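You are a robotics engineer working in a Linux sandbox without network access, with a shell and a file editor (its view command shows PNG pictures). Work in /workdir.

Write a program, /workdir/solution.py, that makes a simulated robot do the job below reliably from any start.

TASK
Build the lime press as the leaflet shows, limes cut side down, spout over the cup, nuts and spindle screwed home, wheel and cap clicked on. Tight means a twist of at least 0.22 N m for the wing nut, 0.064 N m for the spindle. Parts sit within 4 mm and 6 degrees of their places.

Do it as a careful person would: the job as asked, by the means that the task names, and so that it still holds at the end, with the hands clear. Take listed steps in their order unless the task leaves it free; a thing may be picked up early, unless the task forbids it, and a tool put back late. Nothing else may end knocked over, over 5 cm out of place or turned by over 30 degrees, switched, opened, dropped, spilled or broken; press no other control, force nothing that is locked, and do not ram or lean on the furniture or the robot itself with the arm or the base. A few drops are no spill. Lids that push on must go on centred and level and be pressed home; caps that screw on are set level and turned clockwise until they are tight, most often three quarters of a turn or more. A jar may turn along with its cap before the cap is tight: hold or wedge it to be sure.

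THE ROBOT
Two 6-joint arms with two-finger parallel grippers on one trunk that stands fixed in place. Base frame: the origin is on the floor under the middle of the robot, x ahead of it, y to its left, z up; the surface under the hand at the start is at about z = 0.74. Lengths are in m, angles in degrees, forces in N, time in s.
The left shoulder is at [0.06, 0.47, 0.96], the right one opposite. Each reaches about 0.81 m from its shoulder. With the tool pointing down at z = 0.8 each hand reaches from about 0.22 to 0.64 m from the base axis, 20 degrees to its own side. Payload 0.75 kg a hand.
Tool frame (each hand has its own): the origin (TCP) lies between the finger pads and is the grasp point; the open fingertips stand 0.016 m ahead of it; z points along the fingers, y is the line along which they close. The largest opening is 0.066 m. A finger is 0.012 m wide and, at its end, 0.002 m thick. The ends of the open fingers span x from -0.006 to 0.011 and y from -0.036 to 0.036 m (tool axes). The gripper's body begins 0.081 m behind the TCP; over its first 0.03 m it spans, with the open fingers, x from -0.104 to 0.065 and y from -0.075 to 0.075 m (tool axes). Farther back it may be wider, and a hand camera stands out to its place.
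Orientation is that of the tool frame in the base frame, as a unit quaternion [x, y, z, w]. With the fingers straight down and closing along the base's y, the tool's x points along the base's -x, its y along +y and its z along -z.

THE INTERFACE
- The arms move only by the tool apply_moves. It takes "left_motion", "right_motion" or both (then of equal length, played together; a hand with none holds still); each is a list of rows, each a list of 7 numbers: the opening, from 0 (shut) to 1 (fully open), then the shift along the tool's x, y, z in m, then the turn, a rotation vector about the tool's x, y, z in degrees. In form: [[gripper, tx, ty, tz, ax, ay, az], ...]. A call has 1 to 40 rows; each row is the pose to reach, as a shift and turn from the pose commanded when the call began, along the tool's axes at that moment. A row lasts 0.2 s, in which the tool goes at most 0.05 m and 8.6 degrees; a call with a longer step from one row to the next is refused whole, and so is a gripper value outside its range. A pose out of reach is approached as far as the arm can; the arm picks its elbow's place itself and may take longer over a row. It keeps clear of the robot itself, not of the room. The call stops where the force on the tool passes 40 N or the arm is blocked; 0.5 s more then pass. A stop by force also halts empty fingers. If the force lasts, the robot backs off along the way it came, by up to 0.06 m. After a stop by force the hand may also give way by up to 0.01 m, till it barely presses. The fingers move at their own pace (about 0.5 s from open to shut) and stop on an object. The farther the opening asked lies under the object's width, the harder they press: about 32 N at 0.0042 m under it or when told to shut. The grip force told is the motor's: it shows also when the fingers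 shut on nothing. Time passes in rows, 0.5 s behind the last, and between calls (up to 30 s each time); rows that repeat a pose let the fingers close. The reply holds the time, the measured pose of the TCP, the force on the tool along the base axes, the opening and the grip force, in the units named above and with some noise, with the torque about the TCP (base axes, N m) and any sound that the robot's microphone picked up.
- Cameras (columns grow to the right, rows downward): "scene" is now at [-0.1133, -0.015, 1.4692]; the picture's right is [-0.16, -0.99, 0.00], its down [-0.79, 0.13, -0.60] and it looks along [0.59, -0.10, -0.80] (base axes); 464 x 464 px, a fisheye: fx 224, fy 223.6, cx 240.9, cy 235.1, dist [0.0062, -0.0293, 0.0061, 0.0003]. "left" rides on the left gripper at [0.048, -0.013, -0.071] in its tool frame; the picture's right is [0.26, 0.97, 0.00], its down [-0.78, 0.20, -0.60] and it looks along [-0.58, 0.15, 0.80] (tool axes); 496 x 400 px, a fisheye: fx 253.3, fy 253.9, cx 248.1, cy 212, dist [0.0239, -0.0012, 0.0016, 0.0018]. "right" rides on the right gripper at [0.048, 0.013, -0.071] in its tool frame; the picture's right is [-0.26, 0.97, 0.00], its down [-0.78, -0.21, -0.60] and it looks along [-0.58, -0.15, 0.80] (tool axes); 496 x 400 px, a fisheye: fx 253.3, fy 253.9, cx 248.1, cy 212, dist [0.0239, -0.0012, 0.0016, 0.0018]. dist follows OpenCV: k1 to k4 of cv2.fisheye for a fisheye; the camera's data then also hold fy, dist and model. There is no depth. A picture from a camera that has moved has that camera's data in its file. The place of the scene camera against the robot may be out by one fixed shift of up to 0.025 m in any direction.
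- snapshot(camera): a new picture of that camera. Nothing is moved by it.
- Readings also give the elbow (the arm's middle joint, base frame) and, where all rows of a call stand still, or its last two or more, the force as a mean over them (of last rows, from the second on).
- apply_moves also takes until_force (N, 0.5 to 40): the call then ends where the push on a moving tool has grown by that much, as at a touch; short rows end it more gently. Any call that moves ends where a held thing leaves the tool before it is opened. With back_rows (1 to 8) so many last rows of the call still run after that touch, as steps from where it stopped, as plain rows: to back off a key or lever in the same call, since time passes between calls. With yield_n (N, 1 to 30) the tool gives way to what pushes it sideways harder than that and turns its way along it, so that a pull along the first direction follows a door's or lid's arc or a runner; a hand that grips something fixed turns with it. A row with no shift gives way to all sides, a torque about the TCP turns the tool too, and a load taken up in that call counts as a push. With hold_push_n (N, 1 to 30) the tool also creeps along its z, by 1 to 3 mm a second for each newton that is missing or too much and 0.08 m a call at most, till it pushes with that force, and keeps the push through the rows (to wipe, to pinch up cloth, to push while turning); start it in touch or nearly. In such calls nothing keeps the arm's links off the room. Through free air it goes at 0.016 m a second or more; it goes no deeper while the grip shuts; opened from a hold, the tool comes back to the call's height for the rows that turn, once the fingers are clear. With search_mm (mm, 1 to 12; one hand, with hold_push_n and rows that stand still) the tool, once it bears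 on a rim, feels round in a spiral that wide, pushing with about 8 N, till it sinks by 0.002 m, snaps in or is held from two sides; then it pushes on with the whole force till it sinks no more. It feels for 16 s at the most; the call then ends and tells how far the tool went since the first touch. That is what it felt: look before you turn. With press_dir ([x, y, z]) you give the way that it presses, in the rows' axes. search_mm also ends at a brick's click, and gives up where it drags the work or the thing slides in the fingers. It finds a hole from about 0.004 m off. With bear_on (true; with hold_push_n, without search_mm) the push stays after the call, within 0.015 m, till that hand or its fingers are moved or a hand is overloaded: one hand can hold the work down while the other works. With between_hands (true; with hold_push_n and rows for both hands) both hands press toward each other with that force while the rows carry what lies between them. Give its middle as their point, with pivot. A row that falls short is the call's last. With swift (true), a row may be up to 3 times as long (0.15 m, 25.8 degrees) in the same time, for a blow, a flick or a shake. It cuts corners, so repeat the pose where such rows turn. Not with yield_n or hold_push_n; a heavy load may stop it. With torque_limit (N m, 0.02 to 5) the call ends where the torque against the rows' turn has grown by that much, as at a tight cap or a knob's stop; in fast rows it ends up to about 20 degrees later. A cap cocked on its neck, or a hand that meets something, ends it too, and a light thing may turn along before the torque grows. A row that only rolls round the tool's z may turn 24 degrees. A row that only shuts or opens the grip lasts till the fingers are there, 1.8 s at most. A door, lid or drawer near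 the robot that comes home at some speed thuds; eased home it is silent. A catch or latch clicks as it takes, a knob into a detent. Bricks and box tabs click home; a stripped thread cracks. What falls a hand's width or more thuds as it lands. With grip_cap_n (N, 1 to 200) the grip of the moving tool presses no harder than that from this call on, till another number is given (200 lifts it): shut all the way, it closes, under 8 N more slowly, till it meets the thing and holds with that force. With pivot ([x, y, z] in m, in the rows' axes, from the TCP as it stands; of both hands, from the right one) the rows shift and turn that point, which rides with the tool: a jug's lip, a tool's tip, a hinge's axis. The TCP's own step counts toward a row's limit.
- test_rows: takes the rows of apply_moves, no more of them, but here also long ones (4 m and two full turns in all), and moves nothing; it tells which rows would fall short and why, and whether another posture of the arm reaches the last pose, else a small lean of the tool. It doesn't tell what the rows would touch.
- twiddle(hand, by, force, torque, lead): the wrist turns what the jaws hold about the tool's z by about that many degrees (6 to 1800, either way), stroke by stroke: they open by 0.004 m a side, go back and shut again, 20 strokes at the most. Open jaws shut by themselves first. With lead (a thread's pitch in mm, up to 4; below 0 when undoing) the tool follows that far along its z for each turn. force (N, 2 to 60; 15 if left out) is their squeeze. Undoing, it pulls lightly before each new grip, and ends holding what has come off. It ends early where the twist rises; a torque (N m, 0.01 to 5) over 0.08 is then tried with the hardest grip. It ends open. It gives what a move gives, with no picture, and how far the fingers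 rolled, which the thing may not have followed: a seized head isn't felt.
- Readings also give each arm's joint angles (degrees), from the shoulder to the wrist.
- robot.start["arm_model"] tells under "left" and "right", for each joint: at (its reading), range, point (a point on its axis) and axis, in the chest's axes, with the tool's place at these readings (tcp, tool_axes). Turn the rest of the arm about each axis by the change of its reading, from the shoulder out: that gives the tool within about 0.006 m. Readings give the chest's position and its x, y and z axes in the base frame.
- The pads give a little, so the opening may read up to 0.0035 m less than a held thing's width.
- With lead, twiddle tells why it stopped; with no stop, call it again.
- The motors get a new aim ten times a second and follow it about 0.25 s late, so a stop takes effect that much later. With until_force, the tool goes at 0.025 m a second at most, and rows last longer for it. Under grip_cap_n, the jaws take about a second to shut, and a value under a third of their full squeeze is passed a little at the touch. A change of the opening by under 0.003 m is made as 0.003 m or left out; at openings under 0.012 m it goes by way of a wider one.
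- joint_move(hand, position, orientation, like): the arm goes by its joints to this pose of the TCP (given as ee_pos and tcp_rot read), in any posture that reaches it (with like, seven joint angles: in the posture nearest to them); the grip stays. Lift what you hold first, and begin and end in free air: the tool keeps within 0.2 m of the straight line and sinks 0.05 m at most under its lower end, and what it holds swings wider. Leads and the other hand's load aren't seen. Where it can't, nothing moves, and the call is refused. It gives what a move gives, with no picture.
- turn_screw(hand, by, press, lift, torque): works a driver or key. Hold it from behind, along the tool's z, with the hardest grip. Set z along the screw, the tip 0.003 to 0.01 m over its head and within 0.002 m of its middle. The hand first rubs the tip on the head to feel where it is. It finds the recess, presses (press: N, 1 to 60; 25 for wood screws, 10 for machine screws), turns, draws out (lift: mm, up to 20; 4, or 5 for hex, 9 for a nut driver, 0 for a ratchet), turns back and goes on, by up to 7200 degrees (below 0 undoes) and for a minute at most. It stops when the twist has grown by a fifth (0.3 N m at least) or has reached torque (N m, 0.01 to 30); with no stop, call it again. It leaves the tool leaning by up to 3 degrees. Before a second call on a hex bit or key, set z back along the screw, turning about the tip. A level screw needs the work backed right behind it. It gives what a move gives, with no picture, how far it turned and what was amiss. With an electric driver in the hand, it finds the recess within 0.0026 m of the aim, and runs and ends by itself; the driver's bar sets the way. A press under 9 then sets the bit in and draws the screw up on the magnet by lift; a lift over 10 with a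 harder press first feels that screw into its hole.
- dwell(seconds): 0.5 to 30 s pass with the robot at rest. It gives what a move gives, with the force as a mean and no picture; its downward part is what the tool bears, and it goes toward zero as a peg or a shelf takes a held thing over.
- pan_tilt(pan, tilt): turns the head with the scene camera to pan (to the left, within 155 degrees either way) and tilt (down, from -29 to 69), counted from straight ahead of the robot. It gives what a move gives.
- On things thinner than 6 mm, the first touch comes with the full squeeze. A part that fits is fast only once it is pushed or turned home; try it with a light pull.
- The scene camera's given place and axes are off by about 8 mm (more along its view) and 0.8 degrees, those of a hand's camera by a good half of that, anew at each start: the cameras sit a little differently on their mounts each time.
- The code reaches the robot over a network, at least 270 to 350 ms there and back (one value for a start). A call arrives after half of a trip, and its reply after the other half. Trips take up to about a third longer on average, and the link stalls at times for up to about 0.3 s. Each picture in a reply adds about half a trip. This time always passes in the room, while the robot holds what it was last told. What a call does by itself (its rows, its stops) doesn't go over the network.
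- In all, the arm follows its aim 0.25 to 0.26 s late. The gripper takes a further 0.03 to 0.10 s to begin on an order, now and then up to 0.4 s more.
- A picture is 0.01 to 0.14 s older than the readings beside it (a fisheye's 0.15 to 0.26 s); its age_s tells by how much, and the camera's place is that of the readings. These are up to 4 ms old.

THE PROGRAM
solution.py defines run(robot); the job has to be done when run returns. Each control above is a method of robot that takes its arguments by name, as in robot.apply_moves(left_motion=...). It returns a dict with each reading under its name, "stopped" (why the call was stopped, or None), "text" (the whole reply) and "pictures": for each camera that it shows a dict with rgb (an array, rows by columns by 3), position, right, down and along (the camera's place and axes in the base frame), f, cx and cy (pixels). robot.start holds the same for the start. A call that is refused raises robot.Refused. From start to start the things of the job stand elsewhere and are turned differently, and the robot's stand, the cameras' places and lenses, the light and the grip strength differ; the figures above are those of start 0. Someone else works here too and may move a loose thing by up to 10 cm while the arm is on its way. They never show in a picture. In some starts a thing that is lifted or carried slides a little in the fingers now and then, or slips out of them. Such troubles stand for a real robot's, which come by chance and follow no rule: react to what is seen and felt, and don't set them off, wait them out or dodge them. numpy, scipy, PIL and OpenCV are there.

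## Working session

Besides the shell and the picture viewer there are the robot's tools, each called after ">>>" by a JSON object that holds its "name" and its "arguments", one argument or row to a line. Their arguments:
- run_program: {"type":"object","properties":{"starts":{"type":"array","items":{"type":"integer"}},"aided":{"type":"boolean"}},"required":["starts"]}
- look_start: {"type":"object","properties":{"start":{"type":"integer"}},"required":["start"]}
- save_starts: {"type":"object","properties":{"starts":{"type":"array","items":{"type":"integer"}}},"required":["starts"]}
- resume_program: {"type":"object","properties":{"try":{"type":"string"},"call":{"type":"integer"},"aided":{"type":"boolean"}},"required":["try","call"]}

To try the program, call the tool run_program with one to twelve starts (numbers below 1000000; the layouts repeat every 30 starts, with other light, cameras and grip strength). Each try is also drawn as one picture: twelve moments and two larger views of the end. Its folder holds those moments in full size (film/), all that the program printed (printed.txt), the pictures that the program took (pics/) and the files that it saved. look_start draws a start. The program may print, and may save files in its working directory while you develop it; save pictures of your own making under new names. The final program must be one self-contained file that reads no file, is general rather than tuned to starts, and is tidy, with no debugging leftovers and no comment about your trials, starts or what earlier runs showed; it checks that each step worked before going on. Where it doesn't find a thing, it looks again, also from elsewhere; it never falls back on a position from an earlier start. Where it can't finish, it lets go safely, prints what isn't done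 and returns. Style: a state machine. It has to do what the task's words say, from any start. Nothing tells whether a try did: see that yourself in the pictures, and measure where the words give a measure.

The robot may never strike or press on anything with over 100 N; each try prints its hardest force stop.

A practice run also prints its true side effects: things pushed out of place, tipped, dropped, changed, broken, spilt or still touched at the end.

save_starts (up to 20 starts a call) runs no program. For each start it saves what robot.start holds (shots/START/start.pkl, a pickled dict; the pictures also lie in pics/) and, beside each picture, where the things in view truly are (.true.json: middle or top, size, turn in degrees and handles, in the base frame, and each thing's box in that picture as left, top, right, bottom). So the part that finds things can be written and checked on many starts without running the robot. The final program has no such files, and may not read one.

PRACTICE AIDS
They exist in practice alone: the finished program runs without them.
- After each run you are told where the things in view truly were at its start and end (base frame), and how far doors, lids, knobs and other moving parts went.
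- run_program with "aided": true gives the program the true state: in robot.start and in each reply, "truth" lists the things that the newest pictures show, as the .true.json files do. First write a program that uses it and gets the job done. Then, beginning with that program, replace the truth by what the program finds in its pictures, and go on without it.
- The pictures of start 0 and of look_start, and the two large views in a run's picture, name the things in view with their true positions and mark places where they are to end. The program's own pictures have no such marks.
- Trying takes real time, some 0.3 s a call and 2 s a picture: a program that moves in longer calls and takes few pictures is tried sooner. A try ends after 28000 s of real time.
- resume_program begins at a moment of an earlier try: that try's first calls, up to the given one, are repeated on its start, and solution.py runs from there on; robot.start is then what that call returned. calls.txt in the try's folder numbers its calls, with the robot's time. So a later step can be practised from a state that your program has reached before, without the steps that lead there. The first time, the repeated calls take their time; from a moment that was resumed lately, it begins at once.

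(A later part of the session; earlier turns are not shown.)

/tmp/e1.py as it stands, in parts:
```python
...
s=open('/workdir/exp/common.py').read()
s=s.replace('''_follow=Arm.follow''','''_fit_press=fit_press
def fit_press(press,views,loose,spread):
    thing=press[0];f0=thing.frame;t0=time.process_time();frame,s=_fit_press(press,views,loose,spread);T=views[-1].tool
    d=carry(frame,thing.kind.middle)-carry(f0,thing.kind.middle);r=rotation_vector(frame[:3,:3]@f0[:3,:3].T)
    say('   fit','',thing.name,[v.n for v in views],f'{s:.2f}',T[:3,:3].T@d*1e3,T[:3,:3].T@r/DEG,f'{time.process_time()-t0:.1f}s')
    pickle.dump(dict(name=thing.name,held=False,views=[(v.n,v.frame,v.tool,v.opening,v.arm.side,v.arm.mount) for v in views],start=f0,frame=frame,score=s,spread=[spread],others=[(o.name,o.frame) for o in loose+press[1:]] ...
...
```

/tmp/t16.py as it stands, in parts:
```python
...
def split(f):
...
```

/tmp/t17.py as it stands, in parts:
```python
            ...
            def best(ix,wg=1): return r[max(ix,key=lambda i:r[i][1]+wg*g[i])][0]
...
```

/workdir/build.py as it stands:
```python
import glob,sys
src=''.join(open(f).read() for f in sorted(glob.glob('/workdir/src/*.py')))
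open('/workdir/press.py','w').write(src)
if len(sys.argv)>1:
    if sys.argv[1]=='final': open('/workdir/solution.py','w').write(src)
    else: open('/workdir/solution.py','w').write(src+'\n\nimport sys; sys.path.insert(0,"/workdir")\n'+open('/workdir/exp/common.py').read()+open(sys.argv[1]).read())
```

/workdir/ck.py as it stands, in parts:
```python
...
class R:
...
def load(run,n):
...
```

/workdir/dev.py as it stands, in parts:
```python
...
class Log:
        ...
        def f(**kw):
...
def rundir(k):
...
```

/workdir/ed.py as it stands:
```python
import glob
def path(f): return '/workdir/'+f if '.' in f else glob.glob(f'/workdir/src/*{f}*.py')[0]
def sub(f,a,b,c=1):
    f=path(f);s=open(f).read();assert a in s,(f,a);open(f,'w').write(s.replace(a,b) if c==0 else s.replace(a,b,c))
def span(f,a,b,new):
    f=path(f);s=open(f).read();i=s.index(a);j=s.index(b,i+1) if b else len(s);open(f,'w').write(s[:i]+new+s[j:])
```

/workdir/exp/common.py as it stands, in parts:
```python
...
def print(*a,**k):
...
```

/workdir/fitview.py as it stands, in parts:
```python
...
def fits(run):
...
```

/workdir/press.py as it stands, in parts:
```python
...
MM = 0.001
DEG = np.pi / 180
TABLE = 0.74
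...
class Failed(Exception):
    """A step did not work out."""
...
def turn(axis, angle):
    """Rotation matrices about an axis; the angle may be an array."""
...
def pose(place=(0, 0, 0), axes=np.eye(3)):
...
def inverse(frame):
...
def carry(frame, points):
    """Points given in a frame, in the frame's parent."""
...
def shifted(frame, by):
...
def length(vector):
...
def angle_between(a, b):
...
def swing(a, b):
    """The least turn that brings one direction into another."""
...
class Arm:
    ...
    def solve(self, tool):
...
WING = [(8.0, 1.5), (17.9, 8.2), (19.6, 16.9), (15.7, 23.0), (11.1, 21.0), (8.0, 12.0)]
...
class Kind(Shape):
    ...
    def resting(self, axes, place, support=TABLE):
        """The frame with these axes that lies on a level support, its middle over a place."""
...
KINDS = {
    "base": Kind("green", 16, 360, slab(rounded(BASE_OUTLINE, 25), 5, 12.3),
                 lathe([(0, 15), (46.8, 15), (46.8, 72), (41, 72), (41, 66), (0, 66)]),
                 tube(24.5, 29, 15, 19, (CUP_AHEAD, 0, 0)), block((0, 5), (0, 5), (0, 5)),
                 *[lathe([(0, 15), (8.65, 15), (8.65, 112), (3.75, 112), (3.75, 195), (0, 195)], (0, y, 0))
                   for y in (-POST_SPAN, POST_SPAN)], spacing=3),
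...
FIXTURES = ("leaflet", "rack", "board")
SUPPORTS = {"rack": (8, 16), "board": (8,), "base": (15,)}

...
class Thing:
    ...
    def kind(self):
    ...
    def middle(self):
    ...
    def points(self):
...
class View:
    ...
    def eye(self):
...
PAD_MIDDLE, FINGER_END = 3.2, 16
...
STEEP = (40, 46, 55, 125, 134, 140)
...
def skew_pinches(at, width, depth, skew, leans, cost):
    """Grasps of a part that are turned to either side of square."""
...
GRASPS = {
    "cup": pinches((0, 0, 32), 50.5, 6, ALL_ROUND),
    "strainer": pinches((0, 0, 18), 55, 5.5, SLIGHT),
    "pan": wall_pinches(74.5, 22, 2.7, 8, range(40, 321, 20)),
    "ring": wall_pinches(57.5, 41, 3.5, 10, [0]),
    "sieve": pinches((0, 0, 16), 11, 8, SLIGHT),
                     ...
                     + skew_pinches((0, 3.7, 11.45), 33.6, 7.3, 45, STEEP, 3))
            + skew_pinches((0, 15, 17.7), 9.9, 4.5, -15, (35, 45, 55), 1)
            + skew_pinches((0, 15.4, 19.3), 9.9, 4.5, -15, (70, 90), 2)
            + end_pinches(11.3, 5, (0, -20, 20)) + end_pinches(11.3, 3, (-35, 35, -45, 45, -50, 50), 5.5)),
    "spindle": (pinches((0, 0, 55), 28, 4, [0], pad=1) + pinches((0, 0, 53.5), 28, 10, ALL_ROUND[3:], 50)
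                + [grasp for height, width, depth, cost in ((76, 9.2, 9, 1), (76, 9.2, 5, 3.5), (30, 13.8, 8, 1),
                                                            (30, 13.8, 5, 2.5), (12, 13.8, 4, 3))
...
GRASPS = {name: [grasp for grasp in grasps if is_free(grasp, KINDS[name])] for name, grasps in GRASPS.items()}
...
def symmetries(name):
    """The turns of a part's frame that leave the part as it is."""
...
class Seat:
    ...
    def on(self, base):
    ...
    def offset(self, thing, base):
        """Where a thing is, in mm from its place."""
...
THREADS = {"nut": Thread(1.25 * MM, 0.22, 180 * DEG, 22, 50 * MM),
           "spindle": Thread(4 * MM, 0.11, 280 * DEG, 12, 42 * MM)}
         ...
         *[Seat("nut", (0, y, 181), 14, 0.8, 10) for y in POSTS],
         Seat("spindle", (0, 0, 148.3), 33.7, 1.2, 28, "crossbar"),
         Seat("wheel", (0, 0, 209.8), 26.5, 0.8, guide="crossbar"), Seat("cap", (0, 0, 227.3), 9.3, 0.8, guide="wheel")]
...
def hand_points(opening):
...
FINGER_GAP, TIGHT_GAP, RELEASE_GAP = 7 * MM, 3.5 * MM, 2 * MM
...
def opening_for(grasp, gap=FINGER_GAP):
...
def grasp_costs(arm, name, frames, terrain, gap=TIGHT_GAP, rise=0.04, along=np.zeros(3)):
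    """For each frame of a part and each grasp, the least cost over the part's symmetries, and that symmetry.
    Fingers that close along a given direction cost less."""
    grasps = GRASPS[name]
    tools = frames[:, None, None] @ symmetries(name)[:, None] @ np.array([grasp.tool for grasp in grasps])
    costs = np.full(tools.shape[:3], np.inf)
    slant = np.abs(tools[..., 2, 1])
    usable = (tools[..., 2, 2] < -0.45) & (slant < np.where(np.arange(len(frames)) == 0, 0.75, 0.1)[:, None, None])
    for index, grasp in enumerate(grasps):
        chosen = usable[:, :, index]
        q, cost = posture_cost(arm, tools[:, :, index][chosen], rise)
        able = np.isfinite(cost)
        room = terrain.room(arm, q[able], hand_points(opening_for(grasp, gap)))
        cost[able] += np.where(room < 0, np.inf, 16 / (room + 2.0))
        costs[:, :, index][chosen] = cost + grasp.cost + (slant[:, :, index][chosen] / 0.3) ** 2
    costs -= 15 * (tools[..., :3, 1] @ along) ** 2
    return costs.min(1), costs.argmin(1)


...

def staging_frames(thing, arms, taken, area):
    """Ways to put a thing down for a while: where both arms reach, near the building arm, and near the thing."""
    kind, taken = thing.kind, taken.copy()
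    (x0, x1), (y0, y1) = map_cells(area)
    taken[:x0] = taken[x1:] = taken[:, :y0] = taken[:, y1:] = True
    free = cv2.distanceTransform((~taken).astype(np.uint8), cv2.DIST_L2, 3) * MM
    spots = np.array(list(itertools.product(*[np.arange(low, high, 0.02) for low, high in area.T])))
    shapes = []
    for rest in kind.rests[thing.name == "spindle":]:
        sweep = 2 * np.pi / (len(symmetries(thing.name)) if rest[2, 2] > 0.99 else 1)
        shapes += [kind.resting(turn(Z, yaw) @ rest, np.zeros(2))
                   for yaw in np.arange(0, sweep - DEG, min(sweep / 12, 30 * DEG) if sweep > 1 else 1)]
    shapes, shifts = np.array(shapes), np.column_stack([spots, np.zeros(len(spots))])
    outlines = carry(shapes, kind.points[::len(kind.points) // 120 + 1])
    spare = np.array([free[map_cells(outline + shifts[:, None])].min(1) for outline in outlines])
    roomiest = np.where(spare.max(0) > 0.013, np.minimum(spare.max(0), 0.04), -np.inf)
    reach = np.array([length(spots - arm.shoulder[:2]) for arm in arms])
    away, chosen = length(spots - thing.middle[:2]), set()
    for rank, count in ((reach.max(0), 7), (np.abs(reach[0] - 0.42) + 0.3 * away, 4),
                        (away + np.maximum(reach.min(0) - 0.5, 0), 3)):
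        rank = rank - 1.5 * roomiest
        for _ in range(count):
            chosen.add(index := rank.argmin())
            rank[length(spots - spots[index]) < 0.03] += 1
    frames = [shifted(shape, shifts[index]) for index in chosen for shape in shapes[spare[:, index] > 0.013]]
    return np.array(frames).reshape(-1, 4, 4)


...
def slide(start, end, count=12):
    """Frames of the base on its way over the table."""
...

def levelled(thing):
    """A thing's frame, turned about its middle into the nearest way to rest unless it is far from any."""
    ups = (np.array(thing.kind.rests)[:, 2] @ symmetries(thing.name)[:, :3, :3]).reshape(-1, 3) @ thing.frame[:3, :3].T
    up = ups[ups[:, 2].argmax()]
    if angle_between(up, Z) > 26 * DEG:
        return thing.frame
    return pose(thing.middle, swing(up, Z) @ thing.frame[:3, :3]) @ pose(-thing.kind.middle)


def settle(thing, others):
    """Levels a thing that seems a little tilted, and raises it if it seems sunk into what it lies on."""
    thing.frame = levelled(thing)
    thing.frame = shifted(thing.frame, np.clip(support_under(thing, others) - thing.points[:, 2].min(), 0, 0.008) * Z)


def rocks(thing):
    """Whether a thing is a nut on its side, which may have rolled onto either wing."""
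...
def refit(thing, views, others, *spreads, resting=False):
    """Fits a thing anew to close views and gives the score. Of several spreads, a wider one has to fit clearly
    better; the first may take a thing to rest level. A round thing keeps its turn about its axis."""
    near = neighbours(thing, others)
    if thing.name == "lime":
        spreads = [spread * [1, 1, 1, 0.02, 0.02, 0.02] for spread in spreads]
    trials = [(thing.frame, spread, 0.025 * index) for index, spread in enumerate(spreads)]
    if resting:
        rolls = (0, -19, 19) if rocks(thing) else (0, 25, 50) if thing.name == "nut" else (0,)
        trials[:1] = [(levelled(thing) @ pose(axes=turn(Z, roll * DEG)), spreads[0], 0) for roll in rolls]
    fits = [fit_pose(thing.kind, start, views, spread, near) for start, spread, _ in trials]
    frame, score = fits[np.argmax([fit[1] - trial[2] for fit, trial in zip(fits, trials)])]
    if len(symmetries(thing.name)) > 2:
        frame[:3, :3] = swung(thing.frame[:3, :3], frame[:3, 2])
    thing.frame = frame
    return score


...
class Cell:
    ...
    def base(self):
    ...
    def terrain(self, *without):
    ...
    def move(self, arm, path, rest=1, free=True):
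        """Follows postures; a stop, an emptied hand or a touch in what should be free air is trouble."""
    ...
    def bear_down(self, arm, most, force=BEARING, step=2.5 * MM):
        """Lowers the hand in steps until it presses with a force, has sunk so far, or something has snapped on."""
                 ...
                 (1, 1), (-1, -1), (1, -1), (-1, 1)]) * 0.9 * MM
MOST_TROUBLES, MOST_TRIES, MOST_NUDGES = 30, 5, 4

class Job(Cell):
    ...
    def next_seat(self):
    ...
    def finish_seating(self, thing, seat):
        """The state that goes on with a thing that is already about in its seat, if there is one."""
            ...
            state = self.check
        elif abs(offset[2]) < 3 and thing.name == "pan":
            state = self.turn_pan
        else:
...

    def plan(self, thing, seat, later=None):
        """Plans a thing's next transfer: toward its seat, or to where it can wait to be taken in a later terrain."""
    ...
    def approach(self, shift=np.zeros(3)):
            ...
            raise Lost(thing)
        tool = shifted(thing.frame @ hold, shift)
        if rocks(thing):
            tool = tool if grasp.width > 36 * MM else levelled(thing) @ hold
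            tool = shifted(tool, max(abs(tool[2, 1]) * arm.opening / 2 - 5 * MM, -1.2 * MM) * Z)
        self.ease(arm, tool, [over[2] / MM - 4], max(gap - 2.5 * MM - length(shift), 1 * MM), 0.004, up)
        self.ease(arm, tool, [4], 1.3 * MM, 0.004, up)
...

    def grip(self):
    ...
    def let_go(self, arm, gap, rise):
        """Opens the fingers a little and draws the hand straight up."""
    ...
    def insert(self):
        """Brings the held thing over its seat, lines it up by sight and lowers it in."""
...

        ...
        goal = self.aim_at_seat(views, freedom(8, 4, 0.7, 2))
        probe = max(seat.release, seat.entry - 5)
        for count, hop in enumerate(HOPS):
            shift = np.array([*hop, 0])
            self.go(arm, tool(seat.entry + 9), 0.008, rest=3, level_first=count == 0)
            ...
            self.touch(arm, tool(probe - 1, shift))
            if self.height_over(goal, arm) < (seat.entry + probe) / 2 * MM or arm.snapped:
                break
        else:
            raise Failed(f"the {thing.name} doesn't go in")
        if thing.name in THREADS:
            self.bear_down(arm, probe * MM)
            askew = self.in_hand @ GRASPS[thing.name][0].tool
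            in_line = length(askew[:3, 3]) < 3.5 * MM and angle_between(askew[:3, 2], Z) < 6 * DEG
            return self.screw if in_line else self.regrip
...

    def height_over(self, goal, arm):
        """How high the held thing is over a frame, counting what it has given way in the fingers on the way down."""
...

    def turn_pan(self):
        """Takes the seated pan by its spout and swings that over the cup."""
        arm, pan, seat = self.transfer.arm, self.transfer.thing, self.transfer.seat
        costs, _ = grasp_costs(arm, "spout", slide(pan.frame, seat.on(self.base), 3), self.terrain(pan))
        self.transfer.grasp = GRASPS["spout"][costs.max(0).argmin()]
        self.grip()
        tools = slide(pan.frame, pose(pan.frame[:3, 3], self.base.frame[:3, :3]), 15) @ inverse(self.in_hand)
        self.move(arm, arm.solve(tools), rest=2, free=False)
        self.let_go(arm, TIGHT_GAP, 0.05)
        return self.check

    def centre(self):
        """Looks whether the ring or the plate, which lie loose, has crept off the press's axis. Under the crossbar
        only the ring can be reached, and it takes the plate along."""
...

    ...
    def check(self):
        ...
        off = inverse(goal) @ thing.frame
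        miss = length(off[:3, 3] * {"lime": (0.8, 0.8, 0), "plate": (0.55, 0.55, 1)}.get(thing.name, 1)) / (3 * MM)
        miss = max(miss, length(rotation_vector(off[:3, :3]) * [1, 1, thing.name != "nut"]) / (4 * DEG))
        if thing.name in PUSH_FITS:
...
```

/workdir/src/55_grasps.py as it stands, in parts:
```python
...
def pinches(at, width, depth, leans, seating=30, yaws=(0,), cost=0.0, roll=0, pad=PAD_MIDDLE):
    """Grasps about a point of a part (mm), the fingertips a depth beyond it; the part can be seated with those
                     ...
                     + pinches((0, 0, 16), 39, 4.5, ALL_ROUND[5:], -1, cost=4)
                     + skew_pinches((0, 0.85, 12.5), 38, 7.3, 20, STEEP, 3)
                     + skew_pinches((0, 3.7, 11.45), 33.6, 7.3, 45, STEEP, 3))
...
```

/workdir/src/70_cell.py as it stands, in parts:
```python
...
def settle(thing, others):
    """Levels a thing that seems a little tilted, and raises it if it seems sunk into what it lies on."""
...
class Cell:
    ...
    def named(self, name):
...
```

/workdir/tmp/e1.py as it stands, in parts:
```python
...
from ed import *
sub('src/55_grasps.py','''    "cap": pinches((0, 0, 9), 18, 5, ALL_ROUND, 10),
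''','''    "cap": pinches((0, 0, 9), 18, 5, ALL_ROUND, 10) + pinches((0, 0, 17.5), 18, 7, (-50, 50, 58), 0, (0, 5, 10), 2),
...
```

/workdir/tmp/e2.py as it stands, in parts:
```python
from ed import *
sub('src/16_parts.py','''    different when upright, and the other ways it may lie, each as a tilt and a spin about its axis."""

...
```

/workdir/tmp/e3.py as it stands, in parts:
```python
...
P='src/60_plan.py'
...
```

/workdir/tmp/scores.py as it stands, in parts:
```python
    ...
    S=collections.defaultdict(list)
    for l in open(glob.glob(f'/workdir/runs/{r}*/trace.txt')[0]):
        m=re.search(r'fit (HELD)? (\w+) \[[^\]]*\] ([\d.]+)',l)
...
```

```bash
cd /workdir && python3 - <<'EOF'
from ed import *
sub('16_parts','''SUPPORTS = {''','''LYING_NUT = [turn(Y, 90 * DEG) @ turn(Z, roll * DEG) for roll in (0, -19, 19)]
SUPPORTS = {''')
span('70_cell','def levelled','def settle','''def levelled(thing, rests=(), within=26 * DEG):
    """A thing's frame, turned about its middle into the nearest way to rest unless it is far from any."""
    rests = rests or thing.kind.rests + LYING_NUT * (thing.name == "nut")
    ups = (np.array(rests)[:, 2] @ symmetries(thing.name)[:, :3, :3]).reshape(-1, 3) @ thing.frame[:3, :3].T
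    up = ups[ups[:, 2].argmax()]
    if angle_between(up, Z) > within:
        return thing.frame
    return pose(thing.middle, swing(up, Z) @ thing.frame[:3, :3]) @ pose(-thing.kind.middle)


''')
sub('70_cell','''        rolls = (0, -19, 19) if rocks(thing) else (0, 25, 50) if thing.name == "nut" else (0,)
        trials[:1] = [(levelled(thing) @ pose(axes=turn(Z, roll * DEG)), spreads[0], 0) for roll in rolls]
''','''        starts = [levelled(thing) @ pose(axes=turn(Z, yaw * DEG)) for yaw in (0, 25, 50)[:1 + 2 * (thing.name == "nut")]]
        if rocks(thing):
            starts[1:] = [levelled(thing, [rest], np.pi) for rest in LYING_NUT]
        trials[:1] = [(start, spreads[0], 0.01 * (index > 0)) for index, start in enumerate(starts)]
''')
sub('60_plan','''    usable = (tools[..., 2, 2] < -0.45) & (slant < np.where(np.arange(len(frames)) == 0, 0.75, 0.1)[:, None, None])
''','''    most_slant = np.where(np.arange(len(frames)) == 0, 0.75, 0.33 if name == "nut" else 0.1)
    usable = (tools[..., 2, 2] < -0.45) & (slant < most_slant[:, None, None])
''')
sub('60_plan','''    for rest in kind.rests[thing.name == "spindle":]:
''','''    for rest in ways_down(thing):
''')
sub('60_plan','def staging_frames','''def ways_down(thing):
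    """How a thing can be put down: the spindle doesn't stand, and a nut on its side comes to rest on a wing."""
    if thing.name == "nut":
        return [np.eye(3), LYING_NUT[1 + int(thing.frame[2, 0] * thing.frame[2, 1] < 0)]]
    return thing.kind.rests[thing.name == "spindle":]


def staging_frames''')
sub('80_job','''        tool = shifted(thing.frame @ hold, shift)
        if rocks(thing):
            tool = tool if grasp.width > 36 * MM else levelled(thing) @ hold
            tool = shifted(tool, max(abs(tool[2, 1]) * arm.opening / 2 - 5 * MM, -1.2 * MM) * Z)
''','''        if angle_between(planned[2, :3], thing.frame[2, :3]) > 13 * DEG:
            raise Failed(f"the {thing.name} lies otherwise than it seemed")
        tool = shifted(thing.frame @ hold, shift - 1.2 * MM * rocks(thing) * Z)
''')
# pan
span('80_job','    def turn_pan','    def centre','''    def turn_pan(self):
        """Takes the seated pan by its spout and swings that over the cup."""
        arm, pan, seat = self.transfer.arm, self.transfer.thing, self.transfer.seat
        costs, _ = grasp_costs(arm, "spout", slide(pan.frame, seat.on(self.base), 3), self.terrain(pan))
        self.transfer.grasp = GRASPS["spout"][costs.max(0).argmin()]
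        self.grip()
        self.held, goal = None, pose(pan.frame[:3, 3], self.base.frame[:3, :3])
        self.move(arm, arm.solve(slide(pan.frame, goal, 15) @ inverse(self.in_hand)), rest=2, free=False)
        self.held = pan
        self.let_go(arm, TIGHT_GAP, 0.05)
        return self.check

''')
sub('80_job','''        elif abs(offset[2]) < 3 and thing.name == "pan":
''','''        elif abs(offset[2]) < 3 and thing.name == "pan" and thing.frame[:3, 0] @ self.base.frame[:3, 0] > 0.5:
''')
sub('80_job','''        miss = length(off[:3, 3] * {"lime": (0.8, 0.8, 0), "plate": (0.55, 0.55, 1)}.get(thing.name, 1)) / (3 * MM)
''','''        miss = length(off[:3, 3] * WEIGHTS.get(thing.name, 1)) / (3 * MM)
''')
sub('80_job','MOST_TROUBLES, MOST_TRIES','WEIGHTS = {"lime": (0.8, 0.8, 0), "plate": (0.55, 0.55, 1), "pan": (0.6, 0.6, 1)}\nMOST_TROUBLES, MOST_TRIES')
# spindle depth
sub('80_job','''        probe = max(seat.release, seat.entry - 5)
''','''        probe = max(seat.release, seat.entry - 5)
        inside = seat.release + 2 if thing.name in THREADS else (seat.entry + probe) / 2
''')
sub('80_job','''            if self.height_over(goal, arm) < (seat.entry + probe) / 2 * MM or arm.snapped:
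''','''            if thing.name in THREADS:
                self.bear_down(arm, probe * MM)
            if self.height_over(goal, arm) < inside * MM or arm.snapped:
''')
sub('80_job','''            self.bear_down(arm, probe * MM)
            askew''','''            askew''')
sub('55_grasps','33.7, 1.2, 28, "crossbar")','33.7, 1.2, 22, "crossbar")')
EOF
python3 build.py; python3 - <<'EOF'
from press import *
np.set_printoptions(precision=1,suppress=True,linewidth=200)
k=KINDS['nut']
for g in GRASPS['nut']:
    if abs(g.width-.0099)>1e-5 or g.tool[1,3]<0 or g.tool[0,2]<0: continue
    x,y,z=carry(inverse(g.tool),k.points).T/MM;back=FINGER_END-z
    ins=(back>0)&(x>-1.3-.38*back)&(x<9+.27*back)&(abs(y)<8)
    out=[]
    for s in(1,-1):
        m=ins&(s*y>(s*y)[ins].max()-.7);out.append(((s*y)[ins].max().round(1),np.ptp(back[m]).round(1),np.ptp(x[m]).round(1)))
    H=hand_points(opening_for(g,TIGHT_GAP));P=carry(g.tool,H)
    d=length(P[:,None]-k.points[None]).min()
    low=[ (carry(k.resting(r,np.zeros(2))@s@g.tool,H)[:,2].min()-TABLE)*1e3 for r in [np.eye(3)]+LYING_NUT for s in symmetries('nut')]
    print(round(angle_between(g.tool[:3,2],-Z)/DEG),out,round(d*1e3,1),np.array(low))
EOF
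```

```text
38 [(np.float64(5.0), np.float64(2.3), np.float64(3.3)), (np.float64(5.1), np.float64(1.3), np.float64(2.5))] 2.4 [   8.1    8.1  -21.4 -147.1  -45.8 -132.1  -11.7 -169.1]
47 [(np.float64(5.0), np.float64(2.3), np.float64(3.1)), (np.float64(5.1), np.float64(1.7), np.float64(2.3))] 1.9 [   7.9    7.9    2.1 -172.8  -21.9 -158.9    3.9 -190.9]
56 [(np.float64(5.0), np.float64(2.6), np.float64(2.8)), (np.float64(5.1), np.float64(2.1), np.float64(1.9))] 2.1 [   7.8    7.8    2.2 -193.    -5.9 -180.8    4.1 -207.1]
71 [(np.float64(5.0), np.float64(3.1), np.float64(2.1)), (np.float64(5.1), np.float64(2.5), np.float64(1.3))] 3.5 [ -17.4  -17.4    2.7 -211.6   -5.6 -202.9    4.8 -220.2]
90 [(np.float64(5.0), np.float64(3.4), np.float64(1.1)), (np.float64(5.1), np.float64(2.8), np.float64(0.4))] 2.1 [ -52.2  -52.2    4.  -213.    -4.6 -210.9    5.3 -221.4]
```

```bash
cd /workdir && python3 - <<'EOF'
from ed import *
sub('55_grasps','-15, (35, 45, 55), 1)','-15, (42, 48, 55), 1)')
EOF
python3 build.py; python3 - <<'EOF'
from press import *
np.set_printoptions(precision=1,suppress=True,linewidth=200)
k=KINDS['nut'];W=np.array(WING)
def edge(a,b): return np.array([(x,*(W[a]+(W[b]-W[a])*t)) for t in np.linspace(0,1,41) for x in(-1.7,0,1.7)])*MM
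for g in GRASPS['nut']:
    if abs(g.width-.0099)>1e-5 or g.tool[1,3]<0: continue
    out=[]
    for e in (edge(1,2),edge(4,5)):
        x,y,z=carry(inverse(g.tool),e).T/MM;back=FINGER_END-z
        ins=(back>0)&(x>-1.3-.38*back)&(x<9+.27*back);out.append((round(ins.mean()*9,1),round(y[ins].mean(),1)))
    H=hand_points(opening_for(g,TIGHT_GAP))
    low=[ (carry(k.resting(r,np.zeros(2))@s@g.tool,H)[:,2].min()-TABLE)*1e3 for r in [np.eye(3)]+LYING_NUT for s in symmetries('nut')]
    print(round(angle_between(g.tool[:3,2],-Z)/DEG),np.sign(g.tool[0,2]),np.array(out).ravel(),np.array(low))
EOF
cat det.py | head -40
```

```text
44 -1.0 [ 5.9  4.9  7.1 -4.9] [   8.8    8.8 -178.2    1.1 -189.     3.1 -169.2   -6.8]
44 1.0 [ 6.4  4.9  7.5 -4.9] [   7.9    7.9   -4.3 -165.6  -28.8 -151.3    3.9 -184.9]
50 -1.0 [ 6.1  4.9  7.2 -4.9] [  -1.6   -1.6 -183.7    1.2 -200.     3.2 -172.7   -6.8]
50 1.0 [ 6.6  4.9  7.8 -4.9] [   7.8    7.8    2.1 -179.4  -15.  -166.     4.  -196.4]
56 -1.0 [ 6.1  4.9  7.3 -4.9] [ -18.1  -18.1 -196.6    1.4 -210.2    3.5 -184.7   -6.6]
56 1.0 [ 6.9  4.9  8.  -4.9] [   7.8    7.8    2.2 -193.    -5.9 -180.8    4.1 -207.1]
71 -1.0 [ 4.6  4.8  5.9 -4.8] [ -54.3  -54.3 -213.8    2.2 -221.8    4.5 -205.5   -6.2]
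71 1.0 [ 5.6  4.9  6.9 -4.8] [ -17.4  -17.4    2.7 -211.6   -5.6 -202.9    4.8 -220.2]
90 -1.0 [ 5.   4.8  6.4 -4.8] [-102.8 -102.8 -213.     4.  -220.9    5.4 -211.4   -4.7]
90 1.0 [ 5.9  4.9  7.  -4.9] [ -52.2  -52.2    4.  -213.    -4.6 -210.9    5.3 -221.4]
import off,press as P,numpy as np,sys,time,pickle
NAMES={'screw press base':'base','juice cup':'cup','pip strainer':'strainer','juice pan':'pan','slotted press ring':'ring','brass sieve':'sieve','lime half':'lime','press plate':'plate','brass sleeve':'sleeve','wing nut':'nut','hand wheel':'wheel','end cap':'cap'}
def truth(k): return sorted([(NAMES.get(t['name'],t['name']),np.array(t['centre']),t) for t in off.things(k)],key=lambda x:x[0]!='base')
ALL=[n for n in P.KINDS for _ in range(P.COUNTS.get(n,1))]
def mid(t): return P.carry(t.frame,(t.kind.corners.min(0)+t.kind.corners.max(0))/2)
def things(k):
    out=[]
    for n,f,s in pickle.load(open(f'/workdir/tmp/det{k}.pkl','rb'))[0]: out.append(P.Thing(n,f));out[-1].score=s
    return out
if __name__=='__main__':
  for k in eval(sys.argv[1]):
    a,V=off.calibrated(off.survey_run(k));T=truth(k);t0=time.time();area=P.WORK_AREA.copy();area[0,0]=P.table_edge(V)-0.03
    known=P.find(ALL,V,[],area)
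    T=[(nn,c+mid(known[0])-T[0][1],t) for nn,c,t in T]
    miss=[(nn,round(min([P.length(c-mid(th))*1e3 for th in known if th.name==nn]+[999]))) for nn,c,_ in T]
    print(k,f'{time.time()-t0:.0f}s','wrong',[m for m in miss if m[1]>12],'missing',[n for n in set(ALL) if ALL.count(n)>sum(t.name==n for t in known)],'weak',[(t.name,round(t.score,2)) for t in known if t.score<0.28],flush=True)
    pickle.dump(([(t.name,t.frame,t.score) for t in known],area[0,0]+0.03),open(f'tmp/det{k}.pkl','wb'))
```

```bash
cd /workdir && cat > /tmp/t21.py <<'EOF'
import sys; sys.path.insert(0,'/workdir')
from ck import *
import glob,re,time
def first_nut(run):
    for l in open(dev.rundir(run)+'/trace.txt'):
        w=l.split()
        if len(w)>5 and w[2]=='STATE' and w[3]=='pick' and w[5]=='nut' and int(w[0])>300: return int(w[0])
def jobs():
    seen=set()
    for d in sorted(glob.glob('/workdir/runs/04[1-4]_start*'))[::-1]:
        run=d.split('/')[-1].replace('_start','.');k=int(run.split('.')[1])%30;n=first_nut(run)
        if k in seen or not n: continue
        seen.add(k);yield run,load(run,n)
if __name__=='__main__':
  for run,job in jobs():
    line=run
    for nut in job.named('nut'):
        if not rocks(nut): line+=' | up';continue
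        terr=job.terrain(nut);line+=' |';f=nut.frame
        for rest in LYING_NUT:
            nut.frame=f;nut.frame=levelled(nut,[rest],np.pi);settle(nut,job.things);best=[]
            for arm in job.arms:
                c=grasp_costs(arm,'nut',nut.frame[None],terr)[0][0];g=GRASPS['nut'][c.argmin()]
                best.append((c.min(),f'{arm.side[0]}w{g.width/MM:.0f}:{c.min():.0f}/{np.isfinite(c).sum()}'))
            line+=' '+(min(best)[1] if np.isfinite(min(best)[0]) else 'NONE').ljust(10)
    print(line,flush=True)
EOF
python3 /tmp/t21.py
```

```text
044.88 | rw39:1/79  rw11:4/24  rw11:2/19  | rw39:5/15  rw39:6/14  rw34:7/8  
044.85 | up | rw39:1/88  rw11:2/13  rw11:2/12 
044.80 | rw39:1/83  rw11:2/12  rw11:2/16  | rw10:4/8   rw10:7/1   NONE      
044.79 | rw10:3/24  rw10:5/8   rw10:4/3   | rw39:1/38  rw11:3/16  rw11:2/19 
044.78 | rw10:4/5   rw11:5/11  rw10:4/12  | rw39:4/15  NONE       NONE      
044.76 | rw39:1/71  rw11:2/21  rw11:2/16  | rw38:8/1   NONE       NONE      
044.68 | rw11:2/52  rw11:2/20  rw11:2/21  | up
044.63 | rw39:1/78  rw11:2/18  rw11:2/34  | rw39:5/6   NONE       NONE      
044.60 | rw39:1/84  rw11:2/19  rw11:2/20  | rw39:1/87  rw10:4/14  rw11:2/21 
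044.57 | lw39:1/23  rw11:2/8   lw11:2/6   | rw39:2/75  rw10:4/15  rw11:2/14 
043.56 | rw39:1/69  rw11:2/19  rw11:2/16  | rw39:1/82  rw11:2/21  rw11:2/18 
043.53 | rw39:1/79  rw11:2/14  rw11:2/15  | rw39:2/51  rw11:2/14  rw11:2/13 
043.52 | rw39:2/61  rw11:5/6   rw11:2/10  | rw39:1/80  rw11:2/21  rw11:2/27 
043.51 | rw39:2/31  rw11:2/40  rw11:5/7   | rw39:1/68  rw11:2/19  rw11:2/18 
043.45 | rw39:1/79  rw11:3/13  rw11:2/14  | rw39:1/58  rw11:2/14  rw11:3/16 
043.43 | rw11:4/22  rw11:5/11  rw11:4/14  | rw39:1/84  rw11:2/20  rw11:2/15 
043.42 | rw11:2/16  rw11:2/7   rw11:5/7   | rw11:2/10  rw11:2/8   rw11:2/7  
042.41 | rw39:1/84  rw10:4/8   rw11:2/13  | rw39:3/17  NONE       NONE      
042.39 | rw39:1/43  rw10:4/7   rw10:4/4   | rw39:1/89  rw11:2/14  rw11:2/21 
042.37 | rw39:1/84  rw10:4/7   rw11:2/12  | rw39:1/89  rw11:2/20  rw11:2/21 
042.36 | rw39:1/35  lw11:5/1   rw11:2/5   | rw39:1/39  rw11:5/6   rw11:2/7  
042.35 | rw39:1/53  rw11:2/15  rw11:2/18  | rw39:2/26  rw11:6/2   rw11:9/2  
042.34 | rw39:1/66  rw10:4/14  rw11:3/12  | rw39:1/51  rw11:2/18  rw11:2/18 
042.32 | rw39:1/71  rw11:3/18  rw11:2/20  | rw39:1/50  rw11:3/12  rw11:2/13 
042.31 | rw39:1/56  rw11:4/13  rw11:4/17  | rw39:1/68  rw11:4/13  rw11:2/30 
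```

```bash
cd /workdir && python3 - <<'EOF'
from ed import *
sub('55_grasps','''            + skew_pinches((0, 15.4, 19.3), 9.9, 4.5, -15, (70, 90), 2)
''','''            + skew_pinches((0, 15.4, 19.3), 9.9, 4.5, -15, (70, 90), 2)
            + skew_pinches((0, 14.5, 14.6), 14.6, 4.5, -62, (44, 55, 75, 105, 125, 136), 4)
            + skew_pinches((0, 3.7, 11.45), 33.6, 3.5, 45, (44, 55, 75, 105, 125, 136), 5)
''')
EOF
python3 build.py; python3 - <<'EOF'
from press import *
from collections import Counter
print(Counter((round(g.width/MM,1),g.cost) for g in GRASPS['nut']))
print([round(angle_between(g.tool[:3,2],-Z)/DEG) for g in GRASPS['nut'] if abs(g.width-.0146)<1e-5])
EOF
cat > /tmp/t22.py <<'EOF'
import sys; sys.path.insert(0,'/tmp')
from t21 import *
import fitview as fv
for run,job in jobs():
    line=run;F=[f for f in fv.fits(run) if f['name']=='nut' and not f['held'] and len(f['views'])==2]
    for nut in job.named('nut'):
        if not rocks(nut): line+=' | up';continue
        fs=[f for f in F if length(carry(f['frame'],nut.kind.middle)-nut.middle)<.008][:1]
        roll=lambda fr: round(np.degrees(np.arctan(-fr[2,1]/fr[2,0])))
        terr=job.terrain(nut);line+=f' | {nut.middle[:2].round(2)} {roll(nut.frame):3d} {roll(fs[0]["frame"]) if fs else "?":3}';f=nut.frame
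        for rest in LYING_NUT:
            nut.frame=f;nut.frame=levelled(nut,[rest],np.pi);settle(nut,job.things);best=[]
            for arm in job.arms:
                c=grasp_costs(arm,'nut',nut.frame[None],terr)[0][0];g=GRASPS['nut'][c.argmin()]
                best.append((c.min(),f'{arm.side[0]}w{g.width/MM:.0f}:{c.min():.0f}/{np.isfinite(c).sum()}'))
            line+=' '+(min(best)[1] if np.isfinite(min(best)[0]) else 'NONE').ljust(10)
    print(line,flush=True)
EOF
python3 /tmp/t22.py
```

```text
Counter({(38.0, 3): 24, (33.6, 3): 24, (14.6, 4): 24, (33.6, 5): 24, (39.0, 0.0): 23, (39.0, 4): 18, (9.9, 1): 12, (11.3, 3.75): 12, (9.9, 2): 8, (16.9, 0.0): 7, (11.3, 1.0): 4})
[70, 70, 74, 74, 83, 83, 97, 97, 106, 106, 110, 110, 70, 70, 74, 74, 83, 83, 97, 97, 106, 106, 110, 110]
044.88 | [ 0.58 -0.51]   0   0 rw39:1/104 rw11:4/46  rw11:2/44  | [ 0.74 -0.35]   0   0 rw39:5/19  rw39:6/15  rw34:7/10 
044.85 | up | [ 0.42 -0.52]   0   0 rw39:1/127 rw11:2/28  rw11:2/21 
044.80 | [ 0.35 -0.14]   0   0 rw39:1/124 rw11:2/25  rw11:2/30  | [ 0.75 -0.32]   0   0 rw10:4/13  rw10:7/2   NONE      
044.79 | [ 0.2  -0.22]   0 -19 rw10:3/36  rw10:5/10  rw10:4/6   | [ 0.3  -0.29]   0   0 rw39:1/74  rw11:3/30  rw11:2/32 
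044.78 | [ 0.59 -0.33]   0 -19 rw10:4/10  rw11:5/25  rw10:4/17  | [ 0.74 -0.38]   0   0 rw39:4/19  rw34:9/1   NONE      
044.76 | [ 0.34 -0.4 ]   0   0 rw39:1/99  rw11:2/35  rw11:2/30  | [0.58 0.04]   0   0 rw38:8/1   NONE       NONE      
044.68 | [ 0.34 -0.26]   0   0 rw11:2/94  rw11:2/31  rw11:2/34  | up
044.63 | [ 0.3 -0.2]   0 ?   rw39:1/109 rw11:2/29  rw11:2/59  | [ 0.68 -0.12]   0   0 rw39:5/6   NONE       NONE      
044.60 | [ 0.51 -0.25]   0  19 rw39:1/112 rw11:2/32  rw11:2/35  | [ 0.37 -0.45]   0   0 rw39:1/118 rw10:4/27  rw11:2/36 
044.57 | [ 0.26 -0.  ]   0   0 lw39:1/33  rw11:2/15  lw11:2/10  | [ 0.55 -0.23]   0  19 rw39:2/101 rw10:4/26  rw11:2/25 
043.56 | [ 0.5  -0.43]   0   1 rw39:1/110 rw11:2/31  rw11:2/31  | [ 0.48 -0.5 ]   0   0 rw39:1/121 rw11:2/34  rw11:2/33 
043.53 | [ 0.55 -0.48]   0   0 rw39:1/114 rw11:2/22  rw11:2/28  | [ 0.26 -0.19]   0   0 rw39:2/70  rw11:2/21  rw11:2/21 
043.52 | [ 0.6  -0.35]   0 -19 rw39:2/90  rw11:5/19  rw11:2/21  | [ 0.37 -0.42]   0   0 rw39:1/120 rw11:2/39  rw11:2/55 
043.51 | [ 0.54 -0.11]   0  19 rw39:2/46  rw11:2/57  rw11:5/10  | [ 0.49 -0.41]   0   0 rw39:1/112 rw11:2/32  rw11:2/37 
043.45 | [ 0.55 -0.4 ]   0   0 rw39:1/112 rw11:3/27  rw11:2/30  | [ 0.55 -0.16]   0 -18 rw39:1/81  rw11:2/24  rw11:3/22 
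043.43 | [ 0.45 -0.18]   0 -19 rw11:4/40  rw11:5/17  rw11:4/28  | [ 0.35 -0.43]   0   0 rw39:1/112 rw11:2/35  rw11:2/27 
043.42 | [ 0.23 -0.27]   0   0 rw11:2/31  rw11:2/13  rw11:5/12  | [ 0.6  -0.32]   0   0 rw11:2/24  rw11:2/16  rw11:2/18 
042.41 | [ 0.39 -0.41]   0   0 rw39:1/119 rw10:4/15  rw11:2/28  | [ 0.58 -0.03]   0   0 rw39:3/21  NONE       rw34:8/3  
042.39 | [ 0.22 -0.14]   0   0 rw39:1/51  rw10:4/10  rw10:4/6   | [ 0.36 -0.18]   0   4 rw39:1/117 rw11:2/32  rw11:2/40 
042.37 | [ 0.37 -0.5 ]   0   0 rw39:1/120 rw10:4/13  rw11:2/26  | [ 0.52 -0.42]   0   4 rw39:1/122 rw11:2/33  rw11:2/37 
042.36 | [0.26 0.01]   0   0 rw39:1/47  lw11:5/7   rw11:2/12  | [ 0.62 -0.38]   0   0 rw39:1/64  rw11:5/15  rw11:2/18 
042.35 | [ 0.58 -0.36]   0   0 rw39:1/87  rw11:2/31  rw11:2/33  | [ 0.24 -0.29]   0   0 rw39:2/33  rw11:6/5   rw15:6/10 
042.34 | [ 0.45 -0.47]   0   0 rw39:1/96  rw10:4/21  rw11:3/23  | [ 0.3 -0.2]   0   0 rw39:1/89  rw11:2/32  rw11:2/29 
042.32 | [ 0.34 -0.08]   0   0 rw39:1/99  rw11:3/34  rw11:2/31  | [ 0.28 -0.11]   0   0 rw39:1/77  rw11:3/21  rw11:2/25 
042.31 | [ 0.44 -0.33]   0  -1 rw39:1/95  rw11:4/25  rw11:4/30  | [ 0.31 -0.26]   0   0 rw39:1/100 rw11:4/26  rw11:2/49 
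```

```bash
cd /workdir && python3 - <<'EOF'
from ed import *
sub('55_grasps','''            + skew_pinches((0, 14.5, 14.6), 14.6, 4.5, -62, (44, 55, 75, 105, 125, 136), 4)
            + skew_pinches((0, 3.7, 11.45), 33.6, 3.5, 45, (44, 55, 75, 105, 125, 136), 5)
''','''            + skew_pinches((0, 3.7, 11.45), 33.6, 3.5, 45, (44, 55, 90, 125, 136), 5)
''')
sub('55_grasps','''                     + skew_pinches((0, 0.85, 12.5)''','''                     + pinches((0, 0, 16), 38, 7.3, (*STEEP, *-np.array(STEEP)), -1, (-19, 19), 9)
                     + skew_pinches((0, 0.85, 12.5)''')
EOF
python3 build.py; python3 /tmp/t22.py 2>&1 | grep -E "^044.(80|78|76|63)|^042.41"
cat > /tmp/t23.py <<'EOF'
import sys; sys.path.insert(0,'/tmp')
from t21 import *
for run,job in jobs():
    if run not in sys.argv[1:]: continue
    seat=job.next_seat()
    for nut in job.named('nut'):
        f=nut.frame
        if not rocks(nut): continue
        for rest in LYING_NUT:
            nut.frame=f;nut.frame=levelled(nut,[rest],np.pi);line=f'{run} {nut.middle[:2].round(2)} {np.degrees(np.arctan(-rest[2,1]/rest[2,0])):.0f}:';t0=time.time()
            for i in range(5):
                try: job.plan(nut,seat)
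                except Failed as e: line+=f' FAILED {e}';break
                t=job.transfer;line+=f' {t.arm.side[0]}w{t.grasp.width/MM:.0f}@{angle_between(t.grasp.tool[:3,2],-Z)/DEG:.0f}c{t.grasp.cost:.0f}'
                if t.seat or t.goal[2,2]>.9: break
                nut.frame=t.goal
            print(line,f'{(time.time()-t0)/(i+1):.0f}s/plan',flush=True)
        nut.frame=f
EOF
python3 /tmp/t23.py 044.63 044.57 & python3 /tmp/t23.py 044.79 044.88; wait
```

```text
044.80 | [ 0.35 -0.14]   0   0 rw39:1/100 rw11:2/25  rw11:2/30  | [ 0.75 -0.32]   0   0 rw10:4/11  rw10:7/1   NONE      
044.78 | [ 0.59 -0.33]   0 -19 rw10:4/5   rw11:5/15  rw10:4/12  | [ 0.74 -0.38]   0   0 rw39:4/19  rw34:9/5   rw38:13/4 
044.76 | [ 0.34 -0.4 ]   0   0 rw39:1/82  rw11:2/29  rw11:2/26  | [0.58 0.04]   0   0 rw38:8/1   NONE       NONE      
044.63 | [ 0.3 -0.2]   0 ?   rw39:1/90  rw11:2/33  rw11:2/53  | [ 0.68 -0.12]   0   0 rw39:5/6   rw38:14/2  rw38:14/2 
042.41 | [ 0.39 -0.41]   0   0 rw39:1/100 rw10:4/19  rw11:2/27  | [ 0.58 -0.03]   0   0 rw39:3/21  rw38:12/4  rw34:8/7  
044.88 [ 0.58 -0.51] 0: rw39@46c0 5s/plan
044.63 [ 0.3 -0.2] 0: rw39@46c0 6s/plan
044.88 [ 0.58 -0.51] -19: rw10@44c1 4s/plan
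044.63 [ 0.3 -0.2] -19: rw10@50c1 7s/plan
044.88 [ 0.58 -0.51] 19: rw10@44c1 4s/plan
044.88 [ 0.74 -0.35] 0: FAILED the nut can't be brought to its place as it seems to lie 4s/plan
044.63 [ 0.3 -0.2] 19: rw10@44c1 5s/plan
044.63 [ 0.68 -0.12] 0: FAILED the nut can't be brought to its place as it seems to lie 5s/plan
044.88 [ 0.74 -0.35] -19: rw38@134c9 rw10@56c1 5s/plan
044.63 [ 0.68 -0.12] -19: rw38@134c9 rw10@44c1 4s/plan
044.88 [ 0.74 -0.35] 19: rw34@121c5 rw10@50c1 4s/plan
044.79 [ 0.2  -0.22] 0: rw10@50c1 3s/plan
044.63 [ 0.68 -0.12] 19: rw38@134c9 rw10@50c1 4s/plan
044.79 [ 0.2  -0.22] -19: rw10@56c1 3s/plan
044.57 [ 0.26 -0.  ] 0: rw10@56c1 4s/plan
044.79 [ 0.2  -0.22] 19: rw10@44c1 3s/plan
044.79 [ 0.3  -0.29] 0: rw39@55c0 3s/plan
044.57 [ 0.26 -0.  ] -19: rw11@90c1 rw10@44c1 4s/plan
044.79 [ 0.3  -0.29] -19: rw10@50c1 3s/plan
044.79 [ 0.3  -0.29] 19: rw10@44c1 3s/plan
044.57 [ 0.26 -0.  ] 19: rw11@90c1 rw10@44c1 4s/plan
044.57 [ 0.55 -0.23] 0: rw39@46c0 5s/plan
044.57 [ 0.55 -0.23] -19: rw10@44c1 4s/plan
044.57 [ 0.55 -0.23] 19: rw10@44c1 4s/plan
```

```bash
cd /workdir && python3 - <<'EOF'
from ed import *
span('60_plan','def ways_down','def staging_frames','''def ways_down(thing):
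    """How a thing can be put down: the spindle doesn't stand, and a nut on its side keeps to its roll."""
    if thing.name == "nut":
        return [np.eye(3), min(LYING_NUT, key=lambda rest: abs(rest[2, :2].prod() - thing.frame[2, :2].prod()))]
    return thing.kind.rests[thing.name == "spindle":]


''')
EOF
python3 build.py; python3 /tmp/t23.py 044.63 044.76 & python3 /tmp/t23.py 044.80 044.88; wait; python3 tr.py 044.79 578 622 | cut -c1-175 | grep -v fit | head -30
```

```text
044.76 [ 0.34 -0.4 ] 0: rw39@55c0 5s/plan
044.88 [ 0.58 -0.51] 0: rw39@46c0 5s/plan
044.76 [ 0.34 -0.4 ] -19: rw10@50c1 4s/plan
044.88 [ 0.58 -0.51] -19: rw10@44c1 4s/plan
044.76 [ 0.34 -0.4 ] 19: rw10@44c1 4s/plan
044.88 [ 0.58 -0.51] 19: rw10@44c1 4s/plan
044.76 [0.58 0.04] 0: rw38@136c3 lw39@46c0 5s/plan
044.88 [ 0.74 -0.35] 0: rw39@134c0 rw39@55c0 5s/plan
044.76 [0.58 0.04] -19: FAILED the nut can't be brought to its place as it seems to lie 4s/plan
044.76 [0.58 0.04] 19: FAILED the nut can't be brought to its place as it seems to lie 4s/plan
044.88 [ 0.74 -0.35] -19: rw38@134c9 rw10@56c1 5s/plan
044.63 [ 0.3 -0.2] 0: rw39@46c0 8s/plan
044.88 [ 0.74 -0.35] 19: rw34@121c5 rw10@50c1 4s/plan
044.63 [ 0.3 -0.2] -19: rw10@50c1 6s/plan
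044.80 [ 0.35 -0.14] 0: rw39@40c0 6s/plan
044.63 [ 0.3 -0.2] 19: rw10@44c1 6s/plan
044.80 [ 0.35 -0.14] -19: rw10@50c1 4s/plan
044.80 [ 0.35 -0.14] 19: rw10@44c1 6s/plan
044.63 [ 0.68 -0.12] 0: rw39@134c0 lw39@55c0 5s/plan
044.80 [ 0.75 -0.32] 0: rw10@56c1 7s/plan
044.80 [ 0.75 -0.32] -19: rw10@44c1 4s/plan
044.63 [ 0.68 -0.12] -19: rw38@134c9 rw10@44c1 6s/plan
044.80 [ 0.75 -0.32] 19: FAILED the nut can't be brought to its place as it seems to lie 4s/plan
044.63 [ 0.68 -0.12] 19: rw38@134c9 rw10@50c1 4s/plan
578 1321s/1253 CHECK washer [-0.3 0.2 -0.2] [0. 0. 0.] True
578 1321s/1253 STATE choose
578 1321s/1271 STATE pick right nut stage w39 lean46
579 1332s/1273 l 15 [ 300. 400. 1030.] err [ 0.3 -0.1 -2.3] [-0.1 -0.5 0.1] F [ 5.4 -2.4 3.4] op65.5
580 1338s/1275 r 21 [ 233.3 -209.8 801.6] err [ 0.5 -1. 1.5] [ 0. 0.2 -0.1] F [-3. -1.8 3.2] op66.0
582 1340s/1276 r 3 [ 213.7 -230.6 786.6] err [ 10.6 5.3 -10.4] [-0.4 0.2 -0.1] F [ 6. 3.4 -5.9] op48.0 out of reach
582 1340s/1276 PRINT pick: the right hand was stopped: out of reach
582 1340s/1276 STATE recover right nut stage w39 lean46
583 1341s/1277 r 4 [ 217.1 -226.5 831.4] err [ 2.2 -0.4 -3.2] [-0.5 -0.4 -0.2] F [ 1.9 2.9 -4.9] op48.0
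583 1341s/1277 STATE choose
583 1341s/1277 STATE review
585 1350s/1279 r 28 [ 185.5 -298.3 928.3] err [-1.3 -1.1 0. ] [-0.1 0.1 -0.1] F [-0.8 1.1 3.8] op66.0
587 1355s/1281 r 16 [ 151.9 -182.9 928.3] err [-1.4 1.4 -0.6] [-0.1 -0.1 0.1] F [-0.6 -4.7 -0.3] op66.0
589 1361s/1283 r 19 [ 191.4 -261.4 874. ] err [-0.5 -1.4 1.1] [ 0.2 -0.1 -0.1] F [1.6 1.7 4.3] op66.0
591 1367s/1286 r 24 [ 176.7 -190. 874. ] err [-1.1 1.6 -2.2] [-0. 0. 0.4] F [0.4 1.4 4. ] op66.0
592 1367s/1287 STATE choose
592 1367s/1299 STATE pick right nut stage w39 lean40
594 1384s/1303 r 40 [ 190.5 -249.6 880.1] err [ 0.4 0.5 -0.2] [0. 0.1 0.2] F [1.4 0.5 3.5] op66.0
596 1386s/1305 r 9 [ 211.2 -228.7 785.1] err [-54. 2.1 -44.4] [-0.4 -0. 0.3] F [-2. -0.7 2.5] op52.9 out of reach
596 1386s/1305 PRINT pick: the right hand was stopped: out of reach
596 1386s/1305 STATE recover right nut stage w39 lean40
597 1388s/1305 r 4 [ 209.3 -229.7 885. ] err [1.2 0.6 1.8] [-0. -0.1 0.2] F [-0.3 0.7 -5.6] op52.9
597 1388s/1305 STATE choose
597 1388s/1305 STATE review
599 1393s/1307 r 15 [ 204.1 -307.9 928.3] err [-1.2 -0.7 -2.2] [ 0.5 -0.5 -0.1] F [4.7 3.5 1.2] op66.0
601 1399s/1309 r 18 [ 333.3 -221.2 901.7] err [1. 1.3 0.5] [0.1 0.1 0.2] F [1.4 0.2 2.8] op66.0
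602 1399s/1309 STATE choose
602 1399s/1318 STATE pick right nut stage w39 lean46
603 1413s/1321 r 34 [ 192.8 -252.8 881.3] err [-0.1 0.3 0.6] [0.2 0. 0.4] F [1.2 0.3 3.1] op66.0
605 1415s/1323 r 10 [ 213.8 -230.3 786.3] err [ 46.4 -0.3 -46.4] [-0.1 0.1 0. ] F [ 2.2 -0.1 3.5] op52.9 out of reach
```

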